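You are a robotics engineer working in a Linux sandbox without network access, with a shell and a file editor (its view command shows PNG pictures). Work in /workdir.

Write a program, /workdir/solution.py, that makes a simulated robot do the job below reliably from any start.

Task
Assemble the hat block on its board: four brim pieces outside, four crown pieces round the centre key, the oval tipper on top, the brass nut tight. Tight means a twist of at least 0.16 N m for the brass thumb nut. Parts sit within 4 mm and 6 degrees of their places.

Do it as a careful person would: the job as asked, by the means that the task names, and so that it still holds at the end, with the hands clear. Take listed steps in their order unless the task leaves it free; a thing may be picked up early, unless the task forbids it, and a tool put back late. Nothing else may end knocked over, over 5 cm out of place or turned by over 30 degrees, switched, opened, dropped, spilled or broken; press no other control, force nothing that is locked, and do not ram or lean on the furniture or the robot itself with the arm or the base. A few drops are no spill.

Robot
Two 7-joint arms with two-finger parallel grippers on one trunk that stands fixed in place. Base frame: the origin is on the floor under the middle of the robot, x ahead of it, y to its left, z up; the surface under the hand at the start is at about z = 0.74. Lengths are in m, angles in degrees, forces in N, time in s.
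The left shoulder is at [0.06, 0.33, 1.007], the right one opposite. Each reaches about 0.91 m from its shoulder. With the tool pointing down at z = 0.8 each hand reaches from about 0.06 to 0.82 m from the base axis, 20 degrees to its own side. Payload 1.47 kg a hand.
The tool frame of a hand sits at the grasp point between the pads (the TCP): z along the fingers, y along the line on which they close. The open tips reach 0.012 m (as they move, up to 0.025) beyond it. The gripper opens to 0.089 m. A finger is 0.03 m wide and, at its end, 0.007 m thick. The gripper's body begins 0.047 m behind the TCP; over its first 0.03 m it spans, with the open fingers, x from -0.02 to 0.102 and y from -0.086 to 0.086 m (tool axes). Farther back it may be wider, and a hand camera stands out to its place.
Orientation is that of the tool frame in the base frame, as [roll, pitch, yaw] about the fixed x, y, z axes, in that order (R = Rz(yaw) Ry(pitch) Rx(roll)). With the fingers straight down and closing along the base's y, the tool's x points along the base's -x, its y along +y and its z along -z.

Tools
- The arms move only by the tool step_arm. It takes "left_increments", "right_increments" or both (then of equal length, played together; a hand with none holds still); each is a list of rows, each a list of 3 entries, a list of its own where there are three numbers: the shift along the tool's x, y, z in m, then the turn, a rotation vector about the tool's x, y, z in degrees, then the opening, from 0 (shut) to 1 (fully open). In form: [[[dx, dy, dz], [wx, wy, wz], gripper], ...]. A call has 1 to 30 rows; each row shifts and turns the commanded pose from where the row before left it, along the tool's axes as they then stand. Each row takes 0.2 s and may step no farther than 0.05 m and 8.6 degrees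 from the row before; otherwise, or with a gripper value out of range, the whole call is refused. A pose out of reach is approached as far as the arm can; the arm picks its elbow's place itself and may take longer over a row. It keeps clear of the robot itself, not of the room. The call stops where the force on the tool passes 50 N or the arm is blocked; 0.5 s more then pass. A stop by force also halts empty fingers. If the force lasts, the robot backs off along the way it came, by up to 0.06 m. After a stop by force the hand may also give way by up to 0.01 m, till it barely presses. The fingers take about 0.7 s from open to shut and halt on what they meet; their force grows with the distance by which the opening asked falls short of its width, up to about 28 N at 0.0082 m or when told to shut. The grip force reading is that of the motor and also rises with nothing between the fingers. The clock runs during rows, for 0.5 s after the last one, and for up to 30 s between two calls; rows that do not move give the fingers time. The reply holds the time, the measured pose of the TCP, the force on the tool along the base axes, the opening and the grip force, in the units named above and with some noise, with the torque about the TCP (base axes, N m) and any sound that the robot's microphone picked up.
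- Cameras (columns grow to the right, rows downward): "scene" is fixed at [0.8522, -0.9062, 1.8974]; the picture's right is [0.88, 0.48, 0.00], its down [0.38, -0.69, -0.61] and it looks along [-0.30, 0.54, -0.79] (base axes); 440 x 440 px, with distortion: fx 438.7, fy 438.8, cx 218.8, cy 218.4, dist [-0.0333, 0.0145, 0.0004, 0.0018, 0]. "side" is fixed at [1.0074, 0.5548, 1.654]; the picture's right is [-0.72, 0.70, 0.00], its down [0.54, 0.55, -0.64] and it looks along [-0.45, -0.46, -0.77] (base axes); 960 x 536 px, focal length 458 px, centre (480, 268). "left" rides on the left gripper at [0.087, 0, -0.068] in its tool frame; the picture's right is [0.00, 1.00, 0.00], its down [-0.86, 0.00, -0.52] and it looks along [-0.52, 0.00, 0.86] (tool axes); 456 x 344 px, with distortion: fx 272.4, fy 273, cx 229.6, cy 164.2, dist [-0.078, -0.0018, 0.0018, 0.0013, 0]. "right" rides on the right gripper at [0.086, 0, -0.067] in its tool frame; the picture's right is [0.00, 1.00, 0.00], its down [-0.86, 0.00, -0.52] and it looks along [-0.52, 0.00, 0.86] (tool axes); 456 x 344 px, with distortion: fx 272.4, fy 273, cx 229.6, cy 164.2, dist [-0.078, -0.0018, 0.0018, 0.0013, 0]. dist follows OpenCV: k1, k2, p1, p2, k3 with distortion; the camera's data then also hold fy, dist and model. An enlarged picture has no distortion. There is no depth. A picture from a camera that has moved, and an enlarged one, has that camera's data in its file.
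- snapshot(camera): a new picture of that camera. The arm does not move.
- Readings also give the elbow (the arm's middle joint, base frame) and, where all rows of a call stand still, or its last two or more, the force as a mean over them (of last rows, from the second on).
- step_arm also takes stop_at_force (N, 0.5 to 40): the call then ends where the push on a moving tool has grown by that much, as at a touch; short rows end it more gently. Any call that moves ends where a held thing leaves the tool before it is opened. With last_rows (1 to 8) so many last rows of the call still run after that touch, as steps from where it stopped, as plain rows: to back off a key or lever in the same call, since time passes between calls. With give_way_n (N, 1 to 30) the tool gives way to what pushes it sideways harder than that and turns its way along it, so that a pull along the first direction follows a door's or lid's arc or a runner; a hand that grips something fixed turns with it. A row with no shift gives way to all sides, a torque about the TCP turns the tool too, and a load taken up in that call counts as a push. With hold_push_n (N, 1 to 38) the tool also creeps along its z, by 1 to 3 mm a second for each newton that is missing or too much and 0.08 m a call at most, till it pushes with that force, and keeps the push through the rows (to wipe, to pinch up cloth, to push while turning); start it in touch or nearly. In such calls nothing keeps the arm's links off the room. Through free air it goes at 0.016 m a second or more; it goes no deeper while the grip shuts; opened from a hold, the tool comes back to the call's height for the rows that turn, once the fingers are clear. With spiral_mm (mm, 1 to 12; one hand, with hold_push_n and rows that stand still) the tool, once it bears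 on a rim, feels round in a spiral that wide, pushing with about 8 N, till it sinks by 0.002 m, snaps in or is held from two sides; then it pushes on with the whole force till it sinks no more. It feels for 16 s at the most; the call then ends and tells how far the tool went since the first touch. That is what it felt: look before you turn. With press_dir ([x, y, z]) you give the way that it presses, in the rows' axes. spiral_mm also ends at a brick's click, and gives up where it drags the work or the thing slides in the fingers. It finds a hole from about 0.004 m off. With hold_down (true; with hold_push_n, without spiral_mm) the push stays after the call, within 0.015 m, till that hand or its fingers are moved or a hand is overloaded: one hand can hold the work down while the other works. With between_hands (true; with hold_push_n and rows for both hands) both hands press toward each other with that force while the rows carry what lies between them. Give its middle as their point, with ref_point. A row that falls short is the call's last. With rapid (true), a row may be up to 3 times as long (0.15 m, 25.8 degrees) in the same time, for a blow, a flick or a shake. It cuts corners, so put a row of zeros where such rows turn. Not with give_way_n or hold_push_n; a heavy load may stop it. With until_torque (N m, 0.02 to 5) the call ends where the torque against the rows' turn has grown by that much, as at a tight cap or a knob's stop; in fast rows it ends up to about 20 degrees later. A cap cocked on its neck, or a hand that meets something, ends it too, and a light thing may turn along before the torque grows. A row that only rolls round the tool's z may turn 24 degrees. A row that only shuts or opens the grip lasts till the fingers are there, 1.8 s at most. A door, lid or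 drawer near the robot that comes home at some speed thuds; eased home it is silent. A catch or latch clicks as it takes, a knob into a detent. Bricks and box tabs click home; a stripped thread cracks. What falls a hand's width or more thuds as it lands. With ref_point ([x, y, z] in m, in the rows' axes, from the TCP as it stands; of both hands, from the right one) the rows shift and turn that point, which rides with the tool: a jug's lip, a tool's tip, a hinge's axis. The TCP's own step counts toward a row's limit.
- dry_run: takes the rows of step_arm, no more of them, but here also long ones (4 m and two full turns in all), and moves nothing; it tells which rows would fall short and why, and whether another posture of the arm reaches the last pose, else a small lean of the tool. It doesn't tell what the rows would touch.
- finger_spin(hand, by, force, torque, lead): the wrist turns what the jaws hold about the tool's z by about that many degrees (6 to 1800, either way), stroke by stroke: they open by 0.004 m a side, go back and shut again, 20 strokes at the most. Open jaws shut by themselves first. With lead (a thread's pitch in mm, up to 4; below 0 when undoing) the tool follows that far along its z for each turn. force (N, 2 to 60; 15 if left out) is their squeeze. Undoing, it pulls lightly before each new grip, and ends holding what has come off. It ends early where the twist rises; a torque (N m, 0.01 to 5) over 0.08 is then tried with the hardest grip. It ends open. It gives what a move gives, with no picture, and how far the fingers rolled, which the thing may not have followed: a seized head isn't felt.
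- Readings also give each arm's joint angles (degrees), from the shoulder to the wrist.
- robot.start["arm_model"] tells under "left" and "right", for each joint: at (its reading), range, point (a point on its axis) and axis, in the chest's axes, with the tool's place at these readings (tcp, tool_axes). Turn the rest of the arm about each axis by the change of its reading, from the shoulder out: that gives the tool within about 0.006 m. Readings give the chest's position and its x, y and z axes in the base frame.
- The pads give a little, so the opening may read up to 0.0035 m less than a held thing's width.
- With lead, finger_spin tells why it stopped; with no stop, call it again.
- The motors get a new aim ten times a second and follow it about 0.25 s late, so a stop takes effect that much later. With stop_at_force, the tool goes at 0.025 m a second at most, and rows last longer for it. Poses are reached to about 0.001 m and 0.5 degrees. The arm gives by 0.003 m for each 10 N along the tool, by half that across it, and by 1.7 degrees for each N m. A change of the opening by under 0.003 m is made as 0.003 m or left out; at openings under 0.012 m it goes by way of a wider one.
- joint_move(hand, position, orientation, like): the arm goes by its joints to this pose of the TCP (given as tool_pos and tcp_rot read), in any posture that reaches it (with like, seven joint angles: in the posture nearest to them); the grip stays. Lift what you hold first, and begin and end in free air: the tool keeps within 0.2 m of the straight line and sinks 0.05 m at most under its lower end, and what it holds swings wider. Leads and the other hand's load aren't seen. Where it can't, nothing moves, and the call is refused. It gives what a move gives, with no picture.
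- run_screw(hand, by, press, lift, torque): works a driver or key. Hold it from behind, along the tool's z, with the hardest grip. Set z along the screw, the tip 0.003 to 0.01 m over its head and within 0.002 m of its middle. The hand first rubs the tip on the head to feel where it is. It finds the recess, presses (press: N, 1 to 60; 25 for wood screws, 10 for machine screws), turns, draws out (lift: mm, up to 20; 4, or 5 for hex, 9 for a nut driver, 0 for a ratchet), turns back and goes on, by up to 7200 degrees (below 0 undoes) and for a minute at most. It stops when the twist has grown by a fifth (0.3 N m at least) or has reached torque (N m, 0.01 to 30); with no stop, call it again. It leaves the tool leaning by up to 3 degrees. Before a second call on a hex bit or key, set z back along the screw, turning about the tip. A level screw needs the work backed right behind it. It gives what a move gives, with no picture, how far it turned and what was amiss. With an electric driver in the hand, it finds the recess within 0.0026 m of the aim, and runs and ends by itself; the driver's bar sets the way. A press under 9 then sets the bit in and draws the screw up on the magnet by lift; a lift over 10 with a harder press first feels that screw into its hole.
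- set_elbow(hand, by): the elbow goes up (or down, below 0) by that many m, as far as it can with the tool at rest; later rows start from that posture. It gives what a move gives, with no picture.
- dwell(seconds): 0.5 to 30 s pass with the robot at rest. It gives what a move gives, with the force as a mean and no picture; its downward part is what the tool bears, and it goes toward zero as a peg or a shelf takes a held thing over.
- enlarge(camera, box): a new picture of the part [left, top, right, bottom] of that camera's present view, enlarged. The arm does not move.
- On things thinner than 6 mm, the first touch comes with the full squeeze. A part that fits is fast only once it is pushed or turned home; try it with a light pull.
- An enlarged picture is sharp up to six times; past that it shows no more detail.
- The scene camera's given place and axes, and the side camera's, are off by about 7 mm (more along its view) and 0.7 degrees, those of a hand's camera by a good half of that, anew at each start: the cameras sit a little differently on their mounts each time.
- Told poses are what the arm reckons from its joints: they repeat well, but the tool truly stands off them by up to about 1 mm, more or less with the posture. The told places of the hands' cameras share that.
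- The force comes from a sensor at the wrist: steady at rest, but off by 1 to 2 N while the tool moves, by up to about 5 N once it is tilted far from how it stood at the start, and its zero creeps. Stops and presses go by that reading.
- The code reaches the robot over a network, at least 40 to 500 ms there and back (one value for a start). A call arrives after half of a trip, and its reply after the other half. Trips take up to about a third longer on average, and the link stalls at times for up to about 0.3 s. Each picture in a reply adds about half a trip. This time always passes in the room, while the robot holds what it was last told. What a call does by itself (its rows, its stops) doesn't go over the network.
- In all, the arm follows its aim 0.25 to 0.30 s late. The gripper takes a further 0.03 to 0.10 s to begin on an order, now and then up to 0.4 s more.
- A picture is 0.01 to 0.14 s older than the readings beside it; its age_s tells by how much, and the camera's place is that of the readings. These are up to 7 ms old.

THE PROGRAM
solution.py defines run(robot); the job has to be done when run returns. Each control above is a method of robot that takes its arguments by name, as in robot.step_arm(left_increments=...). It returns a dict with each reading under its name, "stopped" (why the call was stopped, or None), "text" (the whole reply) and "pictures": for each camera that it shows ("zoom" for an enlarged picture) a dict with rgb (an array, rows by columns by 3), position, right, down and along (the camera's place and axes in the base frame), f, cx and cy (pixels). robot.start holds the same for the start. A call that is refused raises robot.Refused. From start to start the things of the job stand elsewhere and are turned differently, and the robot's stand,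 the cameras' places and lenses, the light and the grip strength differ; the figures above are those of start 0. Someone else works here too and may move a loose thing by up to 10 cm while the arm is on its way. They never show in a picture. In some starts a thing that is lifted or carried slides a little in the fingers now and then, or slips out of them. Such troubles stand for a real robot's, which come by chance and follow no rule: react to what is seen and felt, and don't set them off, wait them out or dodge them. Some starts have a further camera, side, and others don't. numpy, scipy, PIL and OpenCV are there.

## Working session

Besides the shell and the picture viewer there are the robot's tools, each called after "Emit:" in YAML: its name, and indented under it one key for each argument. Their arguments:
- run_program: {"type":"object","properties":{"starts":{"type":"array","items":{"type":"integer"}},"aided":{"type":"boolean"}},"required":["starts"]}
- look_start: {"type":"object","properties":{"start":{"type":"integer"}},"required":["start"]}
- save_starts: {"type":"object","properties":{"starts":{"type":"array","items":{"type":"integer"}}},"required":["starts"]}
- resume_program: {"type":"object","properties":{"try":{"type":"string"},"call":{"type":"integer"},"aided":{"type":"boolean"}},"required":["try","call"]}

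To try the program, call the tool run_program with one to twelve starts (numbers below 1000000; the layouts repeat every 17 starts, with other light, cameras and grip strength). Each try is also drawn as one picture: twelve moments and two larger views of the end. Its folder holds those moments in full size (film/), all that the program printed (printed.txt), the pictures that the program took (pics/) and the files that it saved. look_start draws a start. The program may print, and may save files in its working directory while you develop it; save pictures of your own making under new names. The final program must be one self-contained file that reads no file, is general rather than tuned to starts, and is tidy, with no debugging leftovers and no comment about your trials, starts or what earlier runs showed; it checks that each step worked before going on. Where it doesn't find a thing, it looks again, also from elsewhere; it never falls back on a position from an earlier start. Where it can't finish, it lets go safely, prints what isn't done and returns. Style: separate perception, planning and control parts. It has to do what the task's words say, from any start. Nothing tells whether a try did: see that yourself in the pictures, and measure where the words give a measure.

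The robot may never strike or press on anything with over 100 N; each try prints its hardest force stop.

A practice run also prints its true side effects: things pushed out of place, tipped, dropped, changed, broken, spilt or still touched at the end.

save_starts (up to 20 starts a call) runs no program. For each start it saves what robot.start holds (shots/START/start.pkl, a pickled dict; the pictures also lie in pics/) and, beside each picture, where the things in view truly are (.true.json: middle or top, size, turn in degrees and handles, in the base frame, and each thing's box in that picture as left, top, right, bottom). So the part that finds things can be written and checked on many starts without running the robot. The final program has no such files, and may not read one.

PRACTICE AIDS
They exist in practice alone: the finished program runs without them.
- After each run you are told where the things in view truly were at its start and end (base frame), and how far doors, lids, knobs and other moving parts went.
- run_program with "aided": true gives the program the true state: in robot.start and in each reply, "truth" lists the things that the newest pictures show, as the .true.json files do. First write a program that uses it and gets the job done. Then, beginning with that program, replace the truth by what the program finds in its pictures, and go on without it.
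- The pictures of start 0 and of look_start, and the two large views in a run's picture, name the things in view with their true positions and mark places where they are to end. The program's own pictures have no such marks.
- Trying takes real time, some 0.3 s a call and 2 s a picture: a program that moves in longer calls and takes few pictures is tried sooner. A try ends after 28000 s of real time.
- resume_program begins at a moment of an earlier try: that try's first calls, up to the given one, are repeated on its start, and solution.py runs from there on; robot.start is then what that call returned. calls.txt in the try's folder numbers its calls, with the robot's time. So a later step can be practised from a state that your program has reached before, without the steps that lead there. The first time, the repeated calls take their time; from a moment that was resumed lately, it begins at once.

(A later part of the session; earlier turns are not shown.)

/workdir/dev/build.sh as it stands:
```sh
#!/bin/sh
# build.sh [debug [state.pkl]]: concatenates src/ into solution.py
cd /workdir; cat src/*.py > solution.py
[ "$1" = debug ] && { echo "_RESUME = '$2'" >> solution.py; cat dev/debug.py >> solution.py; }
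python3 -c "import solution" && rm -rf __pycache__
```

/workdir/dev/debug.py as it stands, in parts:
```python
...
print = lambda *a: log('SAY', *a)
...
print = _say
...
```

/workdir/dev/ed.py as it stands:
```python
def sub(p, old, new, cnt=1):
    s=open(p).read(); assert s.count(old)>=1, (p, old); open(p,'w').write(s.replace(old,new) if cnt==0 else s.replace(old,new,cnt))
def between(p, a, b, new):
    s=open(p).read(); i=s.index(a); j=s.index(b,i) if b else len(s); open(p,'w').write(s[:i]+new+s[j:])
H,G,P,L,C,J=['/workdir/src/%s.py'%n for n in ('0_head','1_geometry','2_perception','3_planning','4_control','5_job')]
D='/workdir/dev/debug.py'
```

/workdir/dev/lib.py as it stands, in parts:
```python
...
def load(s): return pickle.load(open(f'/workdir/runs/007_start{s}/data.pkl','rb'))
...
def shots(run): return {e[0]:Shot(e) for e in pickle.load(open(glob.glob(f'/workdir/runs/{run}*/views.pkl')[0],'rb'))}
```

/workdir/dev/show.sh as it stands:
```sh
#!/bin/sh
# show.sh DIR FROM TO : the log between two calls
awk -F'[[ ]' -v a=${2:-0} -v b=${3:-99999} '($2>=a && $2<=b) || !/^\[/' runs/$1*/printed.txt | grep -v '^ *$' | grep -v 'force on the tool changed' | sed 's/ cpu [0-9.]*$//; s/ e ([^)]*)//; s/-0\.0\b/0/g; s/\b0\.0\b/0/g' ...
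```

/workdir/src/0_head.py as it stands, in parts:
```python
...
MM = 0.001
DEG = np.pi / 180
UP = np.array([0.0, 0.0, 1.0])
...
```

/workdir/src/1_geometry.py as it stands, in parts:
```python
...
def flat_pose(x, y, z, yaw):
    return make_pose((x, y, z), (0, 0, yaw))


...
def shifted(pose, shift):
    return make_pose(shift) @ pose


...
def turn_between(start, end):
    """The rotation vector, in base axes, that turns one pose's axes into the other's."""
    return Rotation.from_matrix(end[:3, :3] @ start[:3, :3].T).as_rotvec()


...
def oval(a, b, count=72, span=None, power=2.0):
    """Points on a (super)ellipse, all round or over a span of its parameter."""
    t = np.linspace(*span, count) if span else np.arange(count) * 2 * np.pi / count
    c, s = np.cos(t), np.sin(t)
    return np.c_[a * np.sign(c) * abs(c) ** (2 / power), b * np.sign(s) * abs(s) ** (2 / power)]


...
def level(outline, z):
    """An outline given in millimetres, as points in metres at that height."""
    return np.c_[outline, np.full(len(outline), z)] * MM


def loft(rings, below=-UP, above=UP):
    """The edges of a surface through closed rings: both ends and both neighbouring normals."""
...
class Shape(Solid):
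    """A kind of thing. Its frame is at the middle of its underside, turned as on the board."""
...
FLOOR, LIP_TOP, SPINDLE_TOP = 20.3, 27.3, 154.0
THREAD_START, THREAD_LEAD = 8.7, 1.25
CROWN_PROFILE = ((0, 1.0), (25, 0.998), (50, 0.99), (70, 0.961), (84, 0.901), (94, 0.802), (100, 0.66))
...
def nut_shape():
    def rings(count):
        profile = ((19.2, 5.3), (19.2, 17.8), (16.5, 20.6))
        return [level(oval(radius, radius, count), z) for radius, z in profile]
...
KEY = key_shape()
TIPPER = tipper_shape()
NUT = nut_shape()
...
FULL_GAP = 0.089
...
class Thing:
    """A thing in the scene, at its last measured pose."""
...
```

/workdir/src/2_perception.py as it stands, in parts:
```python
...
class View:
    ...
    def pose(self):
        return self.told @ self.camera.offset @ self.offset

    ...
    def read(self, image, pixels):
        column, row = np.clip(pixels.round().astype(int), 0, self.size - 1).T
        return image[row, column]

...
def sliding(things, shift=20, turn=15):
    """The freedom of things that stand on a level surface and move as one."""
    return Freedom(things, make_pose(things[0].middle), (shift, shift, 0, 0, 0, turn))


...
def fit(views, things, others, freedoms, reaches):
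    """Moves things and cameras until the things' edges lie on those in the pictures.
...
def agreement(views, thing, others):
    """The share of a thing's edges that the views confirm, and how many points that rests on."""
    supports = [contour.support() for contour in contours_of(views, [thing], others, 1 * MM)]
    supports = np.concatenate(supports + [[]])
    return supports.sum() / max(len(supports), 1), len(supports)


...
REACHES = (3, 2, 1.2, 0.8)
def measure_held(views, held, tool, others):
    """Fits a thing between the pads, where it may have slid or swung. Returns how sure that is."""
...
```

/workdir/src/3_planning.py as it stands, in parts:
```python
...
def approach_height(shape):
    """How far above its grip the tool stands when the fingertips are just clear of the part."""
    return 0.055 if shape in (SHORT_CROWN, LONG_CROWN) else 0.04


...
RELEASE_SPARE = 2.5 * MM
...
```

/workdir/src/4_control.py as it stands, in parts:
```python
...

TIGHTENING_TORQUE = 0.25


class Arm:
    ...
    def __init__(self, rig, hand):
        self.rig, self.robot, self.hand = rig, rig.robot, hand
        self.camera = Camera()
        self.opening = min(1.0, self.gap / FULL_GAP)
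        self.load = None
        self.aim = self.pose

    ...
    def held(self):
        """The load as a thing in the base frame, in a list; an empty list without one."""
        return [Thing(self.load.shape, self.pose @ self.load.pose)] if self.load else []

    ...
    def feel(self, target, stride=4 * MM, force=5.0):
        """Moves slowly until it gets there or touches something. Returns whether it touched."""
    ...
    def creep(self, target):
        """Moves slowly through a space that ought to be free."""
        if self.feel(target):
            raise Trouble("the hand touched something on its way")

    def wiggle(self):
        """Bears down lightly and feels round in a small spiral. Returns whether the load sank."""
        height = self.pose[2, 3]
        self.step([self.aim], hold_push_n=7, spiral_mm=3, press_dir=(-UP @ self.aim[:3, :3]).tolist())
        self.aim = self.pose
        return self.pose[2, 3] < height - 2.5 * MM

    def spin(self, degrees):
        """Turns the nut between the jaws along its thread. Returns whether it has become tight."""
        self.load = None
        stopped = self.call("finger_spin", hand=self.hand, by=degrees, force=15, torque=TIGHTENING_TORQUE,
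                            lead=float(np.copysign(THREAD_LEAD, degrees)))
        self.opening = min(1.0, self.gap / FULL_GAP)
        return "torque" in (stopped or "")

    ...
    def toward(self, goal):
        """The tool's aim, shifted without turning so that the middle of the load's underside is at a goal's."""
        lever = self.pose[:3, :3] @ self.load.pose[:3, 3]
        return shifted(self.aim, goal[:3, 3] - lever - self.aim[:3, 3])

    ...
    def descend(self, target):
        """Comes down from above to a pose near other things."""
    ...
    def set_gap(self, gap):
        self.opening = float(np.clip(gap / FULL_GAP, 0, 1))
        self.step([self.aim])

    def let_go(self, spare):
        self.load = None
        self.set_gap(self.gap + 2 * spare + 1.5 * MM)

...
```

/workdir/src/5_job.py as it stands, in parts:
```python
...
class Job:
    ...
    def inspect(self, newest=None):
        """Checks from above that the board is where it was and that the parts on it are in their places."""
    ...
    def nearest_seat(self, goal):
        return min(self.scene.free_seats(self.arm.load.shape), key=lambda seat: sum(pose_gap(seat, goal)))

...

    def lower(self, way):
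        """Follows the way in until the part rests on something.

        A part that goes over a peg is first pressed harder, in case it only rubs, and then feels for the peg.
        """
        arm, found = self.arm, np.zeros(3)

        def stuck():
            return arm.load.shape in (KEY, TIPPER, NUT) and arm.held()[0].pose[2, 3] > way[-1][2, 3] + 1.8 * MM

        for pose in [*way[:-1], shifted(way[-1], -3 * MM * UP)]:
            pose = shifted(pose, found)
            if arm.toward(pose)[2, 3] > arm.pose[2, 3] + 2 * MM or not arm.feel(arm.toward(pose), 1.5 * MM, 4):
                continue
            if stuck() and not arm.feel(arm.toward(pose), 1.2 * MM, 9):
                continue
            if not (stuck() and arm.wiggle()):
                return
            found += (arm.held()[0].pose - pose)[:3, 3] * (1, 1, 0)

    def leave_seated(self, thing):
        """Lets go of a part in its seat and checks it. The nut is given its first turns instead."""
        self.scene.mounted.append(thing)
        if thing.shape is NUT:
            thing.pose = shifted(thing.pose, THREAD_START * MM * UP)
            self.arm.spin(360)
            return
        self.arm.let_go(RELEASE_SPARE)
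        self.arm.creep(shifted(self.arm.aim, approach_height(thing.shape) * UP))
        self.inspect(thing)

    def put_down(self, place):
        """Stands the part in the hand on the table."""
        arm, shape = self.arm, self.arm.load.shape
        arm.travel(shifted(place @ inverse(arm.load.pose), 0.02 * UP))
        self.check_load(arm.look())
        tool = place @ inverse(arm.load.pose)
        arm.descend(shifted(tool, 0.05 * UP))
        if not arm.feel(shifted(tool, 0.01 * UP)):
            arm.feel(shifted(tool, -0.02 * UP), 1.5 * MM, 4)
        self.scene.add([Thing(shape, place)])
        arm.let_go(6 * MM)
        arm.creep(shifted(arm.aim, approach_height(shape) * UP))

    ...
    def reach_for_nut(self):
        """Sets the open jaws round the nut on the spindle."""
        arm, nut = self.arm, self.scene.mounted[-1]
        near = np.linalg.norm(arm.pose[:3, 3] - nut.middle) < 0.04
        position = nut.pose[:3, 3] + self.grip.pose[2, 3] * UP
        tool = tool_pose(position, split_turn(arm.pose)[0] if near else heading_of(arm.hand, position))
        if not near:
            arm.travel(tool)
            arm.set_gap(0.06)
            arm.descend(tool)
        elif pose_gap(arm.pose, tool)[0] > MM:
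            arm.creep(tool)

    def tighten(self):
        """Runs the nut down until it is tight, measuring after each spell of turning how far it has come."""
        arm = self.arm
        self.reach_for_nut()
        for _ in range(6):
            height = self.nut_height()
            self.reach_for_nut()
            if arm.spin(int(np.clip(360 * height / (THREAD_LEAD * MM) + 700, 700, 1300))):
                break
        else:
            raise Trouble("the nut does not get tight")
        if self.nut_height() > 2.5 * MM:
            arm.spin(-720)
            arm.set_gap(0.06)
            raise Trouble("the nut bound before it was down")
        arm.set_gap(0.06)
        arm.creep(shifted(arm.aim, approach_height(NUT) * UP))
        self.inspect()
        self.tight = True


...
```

```bash
cd /workdir && export OMP_NUM_THREADS=1 OPENBLAS_NUM_THREADS=1 && cat > /tmp/n1.py <<'E'
exec(open('/workdir/dev/lib.py').read())
def mk(profile,collar=15):
    def rings(count): return [level(oval(r,r,count),z) for r,z in profile]
    return Shape("thumb nut","brass",loft(rings(48)),[[level(oval(collar,collar,16),0),*rings(16)]],(0,0,FLOOR+121),10)
def six(P): return '(%s|%s)' % (' '.join('%.1f' % v for v in P[:3, 3] * 1e3), ' '.join('%.1f' % v for v in turn_between(np.eye(4), P) / DEG))
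for run in ('019_start6','018_start6','007_start0'):
  try: S=shots(run)
  except Exception as e: print(e); continue
  for n,s in S.items():
    t=[t for t in s.truth if 'nut' in t['name']]
    if not t or t[0].get('tilt',0)>1: continue
    c=np.array(t[0]['centre'])
    if not (s.held or n<484): continue
    out=[]
    for prof in (((19.2,5.3),(19.2,17.8),(16.5,20.6)),((19,5.9),(19,18),(16.2,20.3)),((18.8,5.9),(18.8,18),(16.2,20.2))):
        sh=mk(prof)
        if s.held:
            h=Thing(sh,s.held.pose.copy()); sure=measure_held(s.views,h,s.tool,s.scene.things)
        else:
            h=Thing(sh,flat_pose(c[0],c[1],.74,0)); fit(s.views,[h],[],[sliding([h],2,2)],REACHES); sure=agreement(s.views,h,[])[0]
        out.append('%s %.2f'%(((h.pose[:3,3]+[0,0,.01]-c)*1e3).round(1),sure))
    print(run,n,bool(s.held),c,' | '.join(out))
E
python3 /tmp/n1.py
```

```text
019_start6 476 False [ 0.386 -0.43   0.75 ] [-1.2  0.2 -0. ] 0.71 | [-0.8  0.5 -0. ] 0.81 | [-0.7  0.6 -0. ] 0.82
019_start6 481 False [ 0.386 -0.43   0.75 ] [-0.2  0.9 -0. ] 0.68 | [-0.   0.7 -0. ] 0.72 | [0.1 0.6 0. ] 0.71
019_start6 489 True [ 0.5   -0.021  0.928] [-2.5 -0.6 -1.3] 0.92 | [-1.3  0.  -0.1] 0.93 | [-0.9  0.2  0.3] 0.92
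019_start6 493 True [ 0.5   -0.02   0.914] [-2.4 -0.6 -1.4] 0.91 | [-1.1 -0.1 -0.2] 0.90 | [-0.8  0.1  0.2] 0.88
019_start6 498 True [ 0.5   -0.02   0.899] [-3.1 -1.  -2.1] 0.88 | [-1.1 -0.  -0. ] 0.91 | [-0.2  0.3  0.8] 0.89
019_start6 499 True [ 0.5   -0.02   0.899] [-3.1 -0.9 -2.1] 0.88 | [-1.  -0.1  0. ] 0.91 | [-0.2  0.4  0.8] 0.90
019_start6 505 True [ 0.5   -0.02   0.899] [-3.  -0.8 -2.2] 0.93 | [-0.9 -0.  -0.1] 0.92 | [-0.2  0.4  0.6] 0.92
019_start6 506 True [ 0.5   -0.02   0.899] [-3.5 -0.8 -2.7] 0.89 | [-0.9 -0.1 -0.1] 0.91 | [-0.2  0.4  0.6] 0.92
019_start6 512 True [ 0.5   -0.02   0.899] [-3.2 -1.1 -2.8] 0.90 | [-0.7  0.1 -0.1] 0.91 | [0.  0.5 0.7] 0.91
019_start6 513 True [ 0.5   -0.02   0.899] [-3.2 -1.1 -2.9] 0.90 | [-0.7  0.1 -0.1] 0.92 | [0.1 0.5 0.8] 0.90
019_start6 519 True [ 0.5   -0.02   0.899] [-3.2 -1.2 -2.8] 0.90 | [-0.8 -0.2 -0.2] 0.89 | [-0.   0.2  0.7] 0.90
019_start6 520 True [ 0.5   -0.02   0.899] [-3.2 -1.2 -2.8] 0.90 | [-0.8 -0.3 -0.1] 0.90 | [0.  0.1 0.7] 0.89
019_start6 526 True [ 0.5   -0.02   0.899] [-3.4 -1.  -2.8] 0.92 | [-1.   0.1 -0.2] 0.92 | [-0.1  0.5  0.9] 0.91
019_start6 527 True [ 0.5   -0.02   0.899] [-3.4 -1.  -2.9] 0.92 | [-1.   0.1 -0.2] 0.92 | [-0.1  0.6  0.9] 0.91
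019_start6 533 True [ 0.5   -0.02   0.899] [-3.6 -1.  -3.3] 0.89 | [-1.2 -0.1 -0.7] 0.90 | [-0.4  0.2  0.2] 0.92
019_start6 534 True [ 0.5   -0.02   0.899] [-3.5 -1.1 -3.3] 0.90 | [-1.1 -0.2 -0.6] 0.92 | [-0.3  0.1  0.2] 0.92
019_start6 540 True [ 0.5   -0.02   0.899] [-3.2 -1.  -2.7] 0.93 | [-1.1 -0.1 -0.4] 0.93 | [-0.4  0.2  0.4] 0.92
019_start6 541 True [ 0.5   -0.02   0.899] [-3.2 -1.  -2.7] 0.92 | [-1.1 -0.1 -0.4] 0.92 | [-0.5  0.2  0.4] 0.92
019_start6 547 True [ 0.5   -0.02   0.899] [-2.5 -0.9 -2.2] 0.96 | [-1.1 -0.3 -0.6] 0.94 | [-0.3 -0.   0.3] 0.94
019_start6 548 True [ 0.5   -0.02   0.899] [-3.2 -1.5 -2.9] 0.92 | [-1.2 -0.4 -0.6] 0.94 | [-0.5 -0.1  0.3] 0.94
018_start6 435 False [ 0.386 -0.43   0.75 ] [0. 0. 0.] 0.00 | [0. 0. 0.] 0.00 | [0. 0. 0.] 0.00
018_start6 440 False [ 0.386 -0.43   0.75 ] [ 0.   0.5 -0. ] 0.83 | [-0.  1. -0.] 0.85 | [-0.2  1.1 -0. ] 0.85
018_start6 445 False [ 0.386 -0.43   0.75 ] [ 0.2  0.1 -0. ] 0.65 | [ 0.   0.8 -0. ] 0.78 | [-0.1  1.  -0. ] 0.73
018_start6 452 True [ 0.386 -0.43   0.75 ] [114.3 395.6 192. ] 0.04 | [113.7 397.4 192.9] 0.06 | [114.4 399.4 194.1] 0.04
018_start6 455 True [ 0.386 -0.43   0.75 ] [113.  403.1 175.6] 0.12 | [113.3 402.5 175.7] 0.17 | [113.3 403.8 176.5] 0.13
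018_start6 464 True [ 0.386 -0.43   0.75 ] [113.9 394.9 132.5] 0.07 | [113.9 402.1 136.1] 0.11 | [114.1 400.8 136.2] 0.05
018_start6 471 False [ 0.386 -0.43   0.75 ] [0. 0. 0.] 0.00 | [0. 0. 0.] 0.00 | [0. 0. 0.] 0.00
018_start6 476 False [ 0.386 -0.43   0.75 ] [-1.3  0.7  0. ] 0.70 | [-0.7  1.1 -0. ] 0.79 | [-0.7  1.  -0. ] 0.84
018_start6 481 False [ 0.386 -0.43   0.75 ] [-0.2  0.4 -0. ] 0.68 | [-0.1  0.4 -0. ] 0.72 | [-0.2  0.4  0. ] 0.71
018_start6 489 True [ 0.499 -0.021  0.93 ] [-0.9  0.1 -0.6] 0.88 | [-0.4  0.4  0.3] 0.92 | [0.  0.6 0.7] 0.91
018_start6 493 True [ 0.5   -0.02   0.914] [-2.4 -0.4 -1. ] 0.91 | [-1.   0.2  0.3] 0.92 | [-0.6  0.4  0.7] 0.90
018_start6 502 True [ 0.502 -0.019  0.904] [-3.  -0.8 -1.7] 0.90 | [-1.   0.1  0.3] 0.88 | [-0.2  0.4  1.1] 0.89
list index out of range
```

```bash
cd /workdir && export OMP_NUM_THREADS=1 OPENBLAS_NUM_THREADS=1 && cat > /tmp/e1.py <<'E'
exec(open('/workdir/dev/ed.py').read())
sub(G,"THREAD_START, THREAD_LEAD = 8.7, 1.25","THREAD_START, THREAD_LEAD = 7.7, 1.25")
sub(G,"profile = ((19.2, 5.3), (19.2, 17.8), (16.5, 20.6))","profile = ((18.9, 5.9), (18.9, 18), (16.2, 20.3))")
between(J,"    def lower(self, way):","    def put_down(self, place):",'''    def lower(self, way):
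        """Follows the way in until the part rests on something.

        A part that goes over a peg feels for that peg if it is held up; a block is first pressed
        harder, in case it only rubs.
        """
        arm, shape, found = self.arm, self.arm.load.shape, np.zeros(3)

        def above(pose):
            return arm.held()[0].pose[2, 3] > pose[2, 3] + 1.8 * MM

        for pose in [*way[:-1], shifted(way[-1], -3 * MM * UP)]:
            pose = shifted(pose, found)
            if arm.toward(pose)[2, 3] > arm.pose[2, 3] + 2 * MM or not arm.feel(arm.toward(pose), 1.5 * MM, 4):
                continue
            if shape not in (KEY, TIPPER, NUT) or not above(way[-1]):
                return
            if shape is not NUT:
                arm.feel(arm.toward(pose), 1.2 * MM, 9)
            if above(pose) and above(way[-1]):
                if not arm.wiggle():
                    return
                found += (arm.held()[0].pose - pose)[:3, 3] * (1, 1, 0)

    def leave_seated(self, thing):
        """Lets go of a part in its seat and checks it. The nut is given its first turn instead."""
        if thing.shape is NUT:
            self.scene.mounted.append(Thing(NUT, shifted(self.nearest_seat(thing.pose), THREAD_START * MM * UP)))
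            self.arm.spin(360)
            return
        self.scene.mounted.append(thing)
        self.arm.let_go(RELEASE_SPARE)
        self.arm.creep(shifted(self.arm.aim, approach_height(thing.shape) * UP))
        self.inspect(thing)

''')
sub(C,'''        self.opening = min(1.0, self.gap / FULL_GAP)
        return "torque" in (stopped or "")''','''        self.set_gap(NUT_GAP)
        return "torque" in (stopped or "")''')
sub(C,"TIGHTENING_TORQUE = 0.25\n","TIGHTENING_TORQUE = 0.25\nNUT_GAP = 0.06\n")
sub(C,'"""Turns the nut between the jaws along its thread. Returns whether it has become tight."""','"""Turns the nut between the jaws along its thread and opens them. Returns whether it has become tight."""')
sub(J,"            arm.set_gap(0.06)\n            arm.descend(tool)","            arm.set_gap(NUT_GAP)\n            arm.descend(tool)")
sub(J,"            arm.spin(-720)\n            arm.set_gap(0.06)\n","            arm.spin(-720)\n")
sub(J,"        arm.set_gap(0.06)\n        arm.creep(shifted(arm.aim, approach_height(NUT) * UP))","        arm.creep(shifted(arm.aim, approach_height(NUT) * UP))")
E
python3 /tmp/e1.py && dev/build.sh debug /workdir/runs/018_start6/state0471.pkl
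```

```text
(no output)
```

Emit:
resume_program:
  try: "018_start6"
  call: 471
  aided: true

```text
start 6: the program ran to its end; ended at 1175 s after 51 calls; force stops 0; side effects: none; picture: runs/020_start6/film.png
truly, at the start (base frame, m): block board middle [0.5, -0.02, 0.817], turned -90.0 degrees; long brim piece middle [0.372, 0.318, 0.751], turned 94.0 degrees; long brim piece middle [0.527, 0.302, 0.751], turned -94.0 degrees; short brim piece middle [0.684, 0.236, 0.751], turned 33.0 degrees; short brim piece middle [0.869, 0.302, 0.751], turned 143.0 degrees; short crown piece middle [0.39, -0.553, 0.79], turned -137.0 degrees; short crown piece middle [0.474, -0.26, 0.79], turned -47.0 degrees; long crown piece middle [0.666, -0.293, 0.79], turned 147.0 degrees; long crown piece middle [0.665, -0.501, 0.79], turned 27.0 degrees; centre key block middle [0.515, -0.479, 0.798], turned -97.0 degrees; oval tipper middle [0.355, -0.287, 0.75], turned -100.0 degrees; brass thumb nut middle [0.386, -0.43, 0.75], turned 27.0 degrees
truly, at the end (base frame, m): block board middle [0.5, -0.02, 0.817], turned -90.0 degrees; long brim piece middle [0.408, -0.02, 0.771], turned 90.0 degrees; long brim piece middle [0.592, -0.02, 0.771], turned -90.0 degrees; short brim piece middle [0.501, 0.099, 0.771], turned 90.0 degrees; short brim piece middle [0.5, -0.14, 0.771], turned -90.0 degrees; short crown piece middle [0.499, -0.084, 0.81], turned -90.0 degrees; short crown piece middle [0.5, 0.044, 0.81], turned 90.0 degrees; long crown piece middle [0.555, -0.02, 0.81], turned -90.0 degrees; long crown piece middle [0.445, -0.02, 0.81], turned 90.0 degrees; centre key block middle [0.5, -0.02, 0.818], turned 89.0 degrees; oval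 tipper middle [0.5, -0.02, 0.87], turned -91.0 degrees; brass thumb nut middle [0.5, -0.02, 0.891], turned 71.0 degrees
```

```bash
cd /workdir && W=700 dev/show.sh 020 484 | cut -c1-700; tail -5 runs/020_start6/printed.txt | cut -c1-300
```

```text
[484 961]   loose 1.00 [ 385.9 -429.5  750.1] -0.2
[485 963]   feel  (0.3 0.3 -0.5|0.4 -0.1 -0.1) [-0.2  0.1 -0.2] 
[486 965]   feel  (-0.4 0.6 0|0.4 -0.1 -0.1) [ 0.   0.1 -0.1] 
[487 966]   gap 0 -> 37.2 [-0.1  0.2 -0.1]
[492 976]   held 1.00 (1.2 -0.3 -0.7|-0.4 -0.4 -0.2)
[492 976]   asm True 0.87 [498.9 -20.1 740.4] 89.80 (0.2 0.7 0|0 0 -0.1) (0.2 0.2 0|0 0 -0.7) (-0.3 -0.4 0|0 0 -0.8)
[492 976]   snug (0 0 0|0 0 0)
[494 981]   feel  (-0.3 0.4 0.4|0.6 0.2 0) [-0.1  0.3 -1.1] 
[496 981]   held 1.00 (1.3 0.1 -0.1|-0.5 -0.2 0)
[496 981]   asm True 0.86 [499.2 -20.  740.2] 89.81 (0.1 0.7 0|0 0 -0.1) (0.2 0.1 0|0 0 -0.7) (-0.3 -0.3 0|0 0 -0.8)
[496 981]   snug (0 0 0|0 0 0)
[497 983]   feel  (-0.2 -0.1 -0.3|0.5 0 -0.2) [ 0.   0.1 -0.8] 
[501 989]   square (0.1 -0.2 0.1|0.3 -0.2 -0.3)
[502 991]   feel  (0.8 0.3 -0.4|0.4 -0.1 -0.3) [ 0.2  0.1 -0.9] 
[503 993]   feel TOUCH (0.2 -0.4 3.1|0.3 -0.3 -0.3) [ 0.3 -0.4  0.4] [13.6, 15.9, 23.5, 106.9, -6.8, 57.9, 17.9]
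[504 993]   held 1.00 (1.6 -0.2 0.3|-0.8 -0.5 0)
[505 1023]   spin ['right_tool_pos: [0.4995, -0.02, 0.9166]', 'right_tcp_rot: [-178.7, -0.3, 22.1]', 'right_wrist_force: [-0.2, 0.4, 0.4]', 'right_ft_torque: [-0.08, -0.01, -0.01]', 'right_finger_gap: 0.0564', 'right_finger_force: 0.1', 'fingers rolled: 360.0', 'strokes: 4'] None
[506 1024]   gap 60.0 -> 60.4 [-0.1  0.3  0.4]
[508 1024]   nut 6.5 1.00 (0 0 6.6|-22 t0)
[509 1090]   spin ['right_tool_pos: [0.4994, -0.0199, 0.9148]', 'right_tcp_rot: [-180.0, 1.3, -117.5]', 'right_wrist_force: [0.2, 0.2, 0.3]', 'right_ft_torque: [-0.06, 0.05, 0]', 'right_finger_gap: 0.0552', 'right_finger_force: 0', 'fingers rolled: 1040.0', 'strokes: 7'] None
[510 1091]   gap 60.0 -> 60.4 [0.1 0.2 0.3]
[512 1091]   nut 2.6 1.00 (0 0 2.6|17 t0)
[513 1094]   feel  (-0.1 0.7 0.2|0.1 0 0) [0.2 0.5 0.1] 
[514 1162]   stopped finger_spin the twist at the wrist rose to the torque asked for
[514 1162]   spin ['right_tool_pos: [0.4992, -0.0206, 0.9112]', 'right_tcp_rot: [179.8, 0.2, 81.1]', 'right_wrist_force: [0.2, 0.6, 0.5]', 'right_ft_torque: [-0.09, 0.06, 0]', 'right_finger_gap: 0.056', 'right_finger_force: 0.1', 'fingers rolled: 746.0', 'strokes: 7', 'stopped: the twist at the wrist rose to the torque asked for'] the twist at the wrist rose to the torque asked for
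[515 1163]   gap 60.0 -> 60.0 [0.3 0.6 0.5]
[517 1163]   nut 0.4 1.00 (0 0 -0.4|-19 t0)
[518 1167]   feel  (-0.1 0.3 -0.4|0.1 0 0.1) [ 0.   0.4 -0.1] 
[521 1171]   asm True 0.79 [499.  -20.3 739.6] 89.88 (0.2 0.1 0|0 0 -0.7) (-0.2 -0.4 0|0 0 -0.8) (0.4 0.1 0.4|0 0 0)
[521 1171] INSP 0.77 0.75 0.79 0.80 0.83 0.80 0.84 0.88 -1.00 0.83 0.41 TRUE board [0.5, -0.02] -90.0 lbp(0 -0.5 -0.8|0 t0) lbp(0 -0.5 -0.8|0 t0) sbp(0.5 -1.0 -0.8|0 t0) sbp(1.5 0 -0.8|0 t0) scp(0.3 -1.0 -0.3|0 t0) scp(0.3 0 -0.3|0 t0) lcp(0 0.8 -0.3|0 t0) lcp(0 0.7 -0.3|0 t0) ck(0 0 -0.8|-1 t0) t(0 0 -0.7|-1 t0) tn(0 0 -0.4|-19 t0)
[522 1175] SAY The hat block is assembled and its nut is tight.
[522 1175]   TRUTH 
[522 1175] END TRUE board [0.5, -0.02] -90.0 lbp(0 -0.5 -0.8|0 t0) lbp(0 -0.5 -0.8|0 t0) sbp(0.5 -1.0 -0.8|0 t0) sbp(1.5 0 -0.8|0 t0) scp(0.3 -1.0 -0.3|0 t0) scp(0.3 0 -0.3|0 t0) lcp(0 0.8 -0.3|0 t0) lcp(0 0.7 -0.3|0 t0) ck(0 0 -0.8|-1 t0) t(0 0 -0.7|-1 t0) tn(0 0 -0.4|-19 t0)
[521 1171] INSP 0.77 0.75 0.79 0.80 0.83 0.80 0.84 0.88 -1.00 0.83 0.41 TRUE board [0.5, -0.02] -90.0 lbp(0.0 -0.5 -0.8|0 t0) lbp(0.0 -0.5 -0.8|0 t0) sbp(0.5 -1.0 -0.8|0 t0) sbp(1.5 0.0 -0.8|0 t0) scp(0.3 -1.0 -0.3|0 t0) scp(0.3 -0.0 -0.3|0 t0) lcp(0.0 0.8 -0.3|0 t0) lcp(0.0 0.7 -0.3|0 t0) ck(0.0 0.
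[522 1175] SAY The hat block is assembled and its nut is tight.
[522 1175]   TRUTH 
[522 1175] END TRUE board [0.5, -0.02] -90.0 lbp(0.0 -0.5 -0.8|0 t0) lbp(0.0 -0.5 -0.8|0 t0) sbp(0.5 -1.0 -0.8|0 t0) sbp(1.5 0.0 -0.8|0 t0) scp(0.3 -1.0 -0.3|0 t0) scp(0.3 -0.0 -0.3|0 t0) lcp(0.0 0.8 -0.3|0 t0) lcp(0.0 0.7 -0.3|0 t0) ck(0.0 0.0 -0.8|-1 t0) t(0.0 0.0 -0.7|-1 t0) tn(0.0 0.0 -0.4|-19 t
                                                                                                                                                                                                                                                                                                            
```

View /workdir/runs/020_start6/film.png

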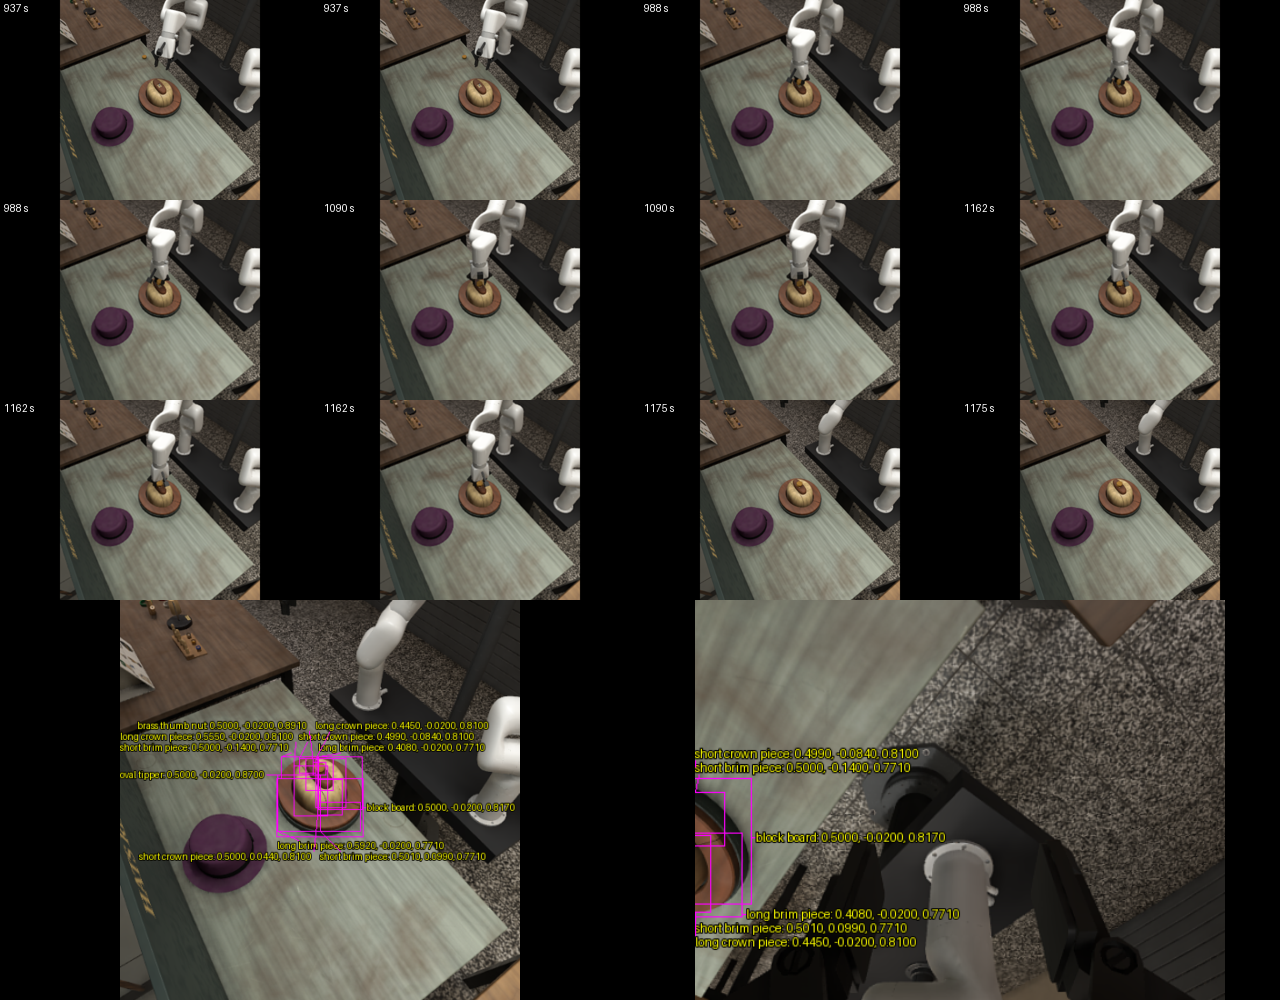

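```bash
cd /workdir && dev/build.sh debug
```

```text
(no output)
```

Emit:
run_program:
  starts: [3,4,7,9,12,14]
  aided: true

```text
start 3: the program ran to its end; ended at 834 s after 517 calls; force stops 0; side effects: none; picture: runs/021_start3/film.png
truly, at the start (base frame, m): block board middle [0.37, 0.022, 0.817], turned -92.0 degrees; long brim piece middle [0.276, 0.349, 0.751], turned -87.0 degrees; long brim piece middle [0.424, 0.375, 0.751], turned -96.0 degrees; short brim piece middle [0.543, 0.486, 0.751], turned 7.0 degrees; short brim piece middle [0.759, 0.389, 0.751], turned 172.0 degrees; short crown piece middle [0.395, -0.199, 0.79], turned -84.0 degrees; short crown piece middle [0.51, -0.313, 0.79], turned -49.0 degrees; long crown piece middle [0.545, -0.215, 0.79], turned 179.0 degrees; long crown piece middle [0.525, -0.466, 0.79], turned -85.0 degrees; centre key block middle [0.705, -0.319, 0.798], turned 41.0 degrees; oval tipper middle [0.361, -0.33, 0.75], turned -167.0 degrees; brass thumb nut middle [0.265, -0.441, 0.75], turned 39.0 degrees
truly, at the end (base frame, m): block board middle [0.37, 0.022, 0.817], turned -92.0 degrees; long brim piece middle [0.463, 0.018, 0.771], turned -92.0 degrees; long brim piece middle [0.277, 0.023, 0.771], turned 89.0 degrees; short brim piece middle [0.367, -0.098, 0.771], turned -92.0 degrees; short brim piece middle [0.374, 0.141, 0.771], turned 88.0 degrees; short crown piece middle [0.369, -0.042, 0.81], turned -91.0 degrees; short crown piece middle [0.372, 0.086, 0.81], turned 88.0 degrees; long crown piece middle [0.425, 0.021, 0.81], turned -92.0 degrees; long crown piece middle [0.316, 0.023, 0.81], turned 89.0 degrees; centre key block middle [0.371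, 0.022, 0.818], turned 88.0 degrees; oval tipper middle [0.361, -0.33, 0.75], turned -167.0 degrees; brass thumb nut middle [0.265, -0.441, 0.75], turned 39.0 degrees

start 4: the program ran to its end; ended at 892 s after 542 calls; force stops 0; side effects: none; picture: runs/021_start4/film.png
truly, at the start (base frame, m): block board middle [0.428, 0.036, 0.817], turned -178.0 degrees; long brim piece middle [0.362, 0.347, 0.751], turned -92.0 degrees; long brim piece middle [0.477, 0.35, 0.751], turned -92.0 degrees; short brim piece middle [0.684, 0.287, 0.751], turned -52.0 degrees; short brim piece middle [0.63, 0.465, 0.751], turned -159.0 degrees; short crown piece middle [0.466, -0.23, 0.79], turned -77.0 degrees; short crown piece middle [0.499, -0.442, 0.79], turned 78.0 degrees; long crown piece middle [0.626, -0.224, 0.79], turned 142.0 degrees; long crown piece middle [0.575, -0.353, 0.79], turned -178.0 degrees; centre key block middle [0.4, -0.42, 0.798], turned 129.0 degrees; oval tipper middle [0.356, -0.194, 0.75], turned -123.0 degrees; brass thumb nut middle [0.311, -0.346, 0.75], turned 100.0 degrees
truly, at the end (base frame, m): block board middle [0.428, 0.036, 0.817], turned -178.0 degrees; long brim piece middle [0.431, -0.057, 0.771], turned -177.0 degrees; long brim piece middle [0.425, 0.129, 0.771], turned 2.0 degrees; short brim piece middle [0.309, 0.031, 0.771], turned -178.0 degrees; short brim piece middle [0.548, 0.04, 0.771], turned 2.0 degrees; short crown piece middle [0.492, 0.039, 0.81], turned 2.0 degrees; short crown piece middle [0.364, 0.034, 0.81], turned -178.0 degrees; long crown piece middle [0.426, 0.091, 0.81], turned 2.0 degrees; long crown piece middle [0.43, -0.019, 0.81], turned -178.0 degrees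; centre key block middle [0.428, 0.036, 0.818], turned -178.0 degrees; oval tipper middle [0.356, -0.194, 0.75], turned -123.0 degrees; brass thumb nut middle [0.311, -0.346, 0.75], turned 100.0 degrees

start 7: the program ran to its end; ended at 1083 s after 673 calls; force stops 0; side effects: none; picture: runs/021_start7/film.png
truly, at the start (base frame, m): block board middle [0.436, 0.053, 0.817], turned -93.0 degrees; long brim piece middle [0.347, 0.428, 0.751], turned -93.0 degrees; long brim piece middle [0.494, 0.446, 0.751], turned -97.0 degrees; short brim piece middle [0.701, 0.269, 0.751], turned -100.0 degrees; short brim piece middle [0.674, 0.504, 0.751], turned 31.0 degrees; short crown piece middle [0.448, -0.194, 0.79], turned -67.0 degrees; short crown piece middle [0.425, -0.299, 0.79], turned 105.0 degrees; long crown piece middle [0.617, -0.185, 0.79], turned -15.0 degrees; long crown piece middle [0.687, -0.368, 0.79], turned 49.0 degrees; centre key block middle [0.484, -0.429, 0.798], turned -7.0 degrees; oval tipper middle [0.345, -0.262, 0.75], turned -92.0 degrees; brass thumb nut middle [0.386, -0.391, 0.75], turned 81.0 degrees; blocked hat middle [0.81, 0.05, 0.792], turned -90.0 degrees
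truly, at the end (base frame, m): block board middle [0.436, 0.053, 0.817], turned -93.0 degrees; long brim piece middle [0.343, 0.058, 0.771], turned 87.0 degrees; long brim piece middle [0.528, 0.048, 0.771], turned -93.0 degrees; short brim piece middle [0.43, -0.066, 0.771], turned -93.0 degrees; short brim piece middle [0.443, 0.173, 0.771], turned 87.0 degrees; short crown piece middle [0.439, 0.118, 0.81], turned 87.0 degrees; short crown piece middle [0.433, -0.011, 0.81], turned -93.0 degrees; long crown piece middle [0.382, 0.057, 0.81], turned 87.0 degrees; long crown piece middle [0.49, 0.051, 0.81], turned -93.0 degrees; centre key block middle [0.364, -0.436, 0.77], turned -179.0 degrees; oval tipper middle [0.345, -0.262, 0.75], turned -92.0 degrees; brass thumb nut middle [0.386, -0.39, 0.75], turned 79.0 degrees

start 9: the program ran to its end; ended at 1455 s after 743 calls; force stops 0; side effects: none; picture: runs/021_start9/film.png
truly, at the start (base frame, m): block board middle [0.442, 0.112, 0.817], turned -94.0 degrees; long brim piece middle [0.349, 0.51, 0.751], turned -100.0 degrees; long brim piece middle [0.477, 0.45, 0.751], turned -92.0 degrees; short brim piece middle [0.682, 0.335, 0.751], turned -86.0 degrees; short brim piece middle [0.65, 0.499, 0.751], turned 75.0 degrees; short crown piece middle [0.655, -0.112, 0.79], turned -136.0 degrees; short crown piece middle [0.521, -0.131, 0.79], turned -110.0 degrees; long crown piece middle [0.546, -0.411, 0.79], turned 169.0 degrees; long crown piece middle [0.645, -0.244, 0.79], turned 178.0 degrees; centre key block middle [0.5, -0.233, 0.798], turned -67.0 degrees; oval tipper middle [0.354, -0.174, 0.75], turned -122.0 degrees; brass thumb nut middle [0.392, -0.353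, 0.75], turned 50.0 degrees
truly, at the end (base frame, m): block board middle [0.442, 0.112, 0.817], turned -94.0 degrees; long brim piece middle [0.35, 0.119, 0.771], turned 86.0 degrees; long brim piece middle [0.535, 0.106, 0.771], turned -94.0 degrees; short brim piece middle [0.433, -0.007, 0.771], turned -94.0 degrees; short brim piece middle [0.451, 0.232, 0.771], turned 86.0 degrees; short crown piece middle [0.438, 0.048, 0.81], turned -94.0 degrees; short crown piece middle [0.447, 0.176, 0.81], turned 86.0 degrees; long crown piece middle [0.497, 0.107, 0.81], turned -95.0 degrees; long crown piece middle [0.388, 0.117, 0.81], turned 85.0 degrees; centre key block middle [0.442, 0.112, 0.818], turned 86.0 degrees; oval tipper middle [0.442, 0.111, 0.87], turned -94.0 degrees; brass thumb nut middle [0.442, 0.112, 0.891], turned 88.0 degrees

start 12: the program ran to its end; ended at 1320 s after 706 calls; force stops 0; side effects: none; picture: runs/021_start12/film.png
truly, at the start (base frame, m): block board middle [0.407, 0.122, 0.817], turned -88.0 degrees; long brim piece middle [0.289, 0.462, 0.751], turned 84.0 degrees; long brim piece middle [0.42, 0.431, 0.751], turned -84.0 degrees; short brim piece middle [0.663, 0.416, 0.751], turned -113.0 degrees; short brim piece middle [0.638, 0.568, 0.751], turned -73.0 degrees; short crown piece middle [0.362, -0.125, 0.79], turned -89.0 degrees; short crown piece middle [0.664, -0.067, 0.79], turned 57.0 degrees; long crown piece middle [0.493, -0.154, 0.79], turned -120.0 degrees; long crown piece middle [0.397, -0.386, 0.79], turned 98.0 degrees; centre key block middle [0.635, -0.339, 0.798], turned -54.0 degrees; oval tipper middle [0.253, -0.182, 0.75], turned -141.0 degrees; brass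 thumb nut middle [0.314, -0.317, 0.75], turned -90.0 degrees
truly, at the end (base frame, m): block board middle [0.407, 0.122, 0.817], turned -88.0 degrees; long brim piece middle [0.499, 0.124, 0.771], turned -88.0 degrees; long brim piece middle [0.314, 0.121, 0.771], turned 91.0 degrees; short brim piece middle [0.404, 0.242, 0.771], turned 91.0 degrees; short brim piece middle [0.409, 0.002, 0.771], turned -89.0 degrees; short crown piece middle [0.409, 0.058, 0.81], turned -88.0 degrees; short crown piece middle [0.404, 0.186, 0.81], turned 91.0 degrees; long crown piece middle [0.461, 0.124, 0.81], turned -88.0 degrees; long crown piece middle [0.352, 0.12, 0.81], turned 92.0 degrees; centre key block middle [0.406, 0.122, 0.818], turned 92.0 degrees; oval tipper middle [0.407, 0.122, 0.87], turned -88.0 degrees; brass thumb nut middle [0.407, 0.122, 0.891], turned -84.0 degrees

start 14: the program ran to its end; ended at 416 s after 241 calls; force stops 0; side effects: none; picture: runs/021_start14/film.png
truly, at the start (base frame, m): block board middle [0.466, 0.082, 0.817], turned -89.0 degrees; long brim piece middle [0.352, 0.431, 0.751], turned -95.0 degrees; long brim piece middle [0.5, 0.392, 0.751], turned 92.0 degrees; short brim piece middle [0.759, 0.392, 0.751], turned 85.0 degrees; short brim piece middle [0.648, 0.488, 0.751], turned -88.0 degrees; short crown piece middle [0.413, -0.164, 0.79], turned -54.0 degrees; short crown piece middle [0.325, -0.327, 0.79], turned -84.0 degrees; long crown piece middle [0.604, -0.156, 0.79], turned 24.0 degrees; long crown piece middle [0.647, -0.388, 0.79], turned -57.0 degrees; centre key block middle [0.375, -0.442, 0.798], turned 87.0 degrees; oval tipper middle [0.31, -0.181, 0.75],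 turned -104.0 degrees; brass thumb nut middle [0.469, -0.309, 0.75], turned 122.0 degrees
truly, at the end (base frame, m): block board middle [0.466, 0.082, 0.817], turned -89.0 degrees; long brim piece middle [0.373, 0.079, 0.771], turned 91.0 degrees; long brim piece middle [0.58, 0.113, 0.778], turned -75.0 degrees; short brim piece middle [0.759, 0.392, 0.751], turned 85.0 degrees; short brim piece middle [0.648, 0.488, 0.751], turned -88.0 degrees; short crown piece middle [0.413, -0.164, 0.79], turned -54.0 degrees; short crown piece middle [0.325, -0.327, 0.79], turned -84.0 degrees; long crown piece middle [0.604, -0.156, 0.79], turned 24.0 degrees; long crown piece middle [0.647, -0.388, 0.79], turned -57.0 degrees; centre key block middle [0.375, -0.442, 0.798], turned 87.0 degrees; oval tipper middle [0.31, -0.181, 0.75], turned -104.0 degrees; brass thumb nut middle [0.469, -0.309, 0.75], turned 122.0 degrees
```

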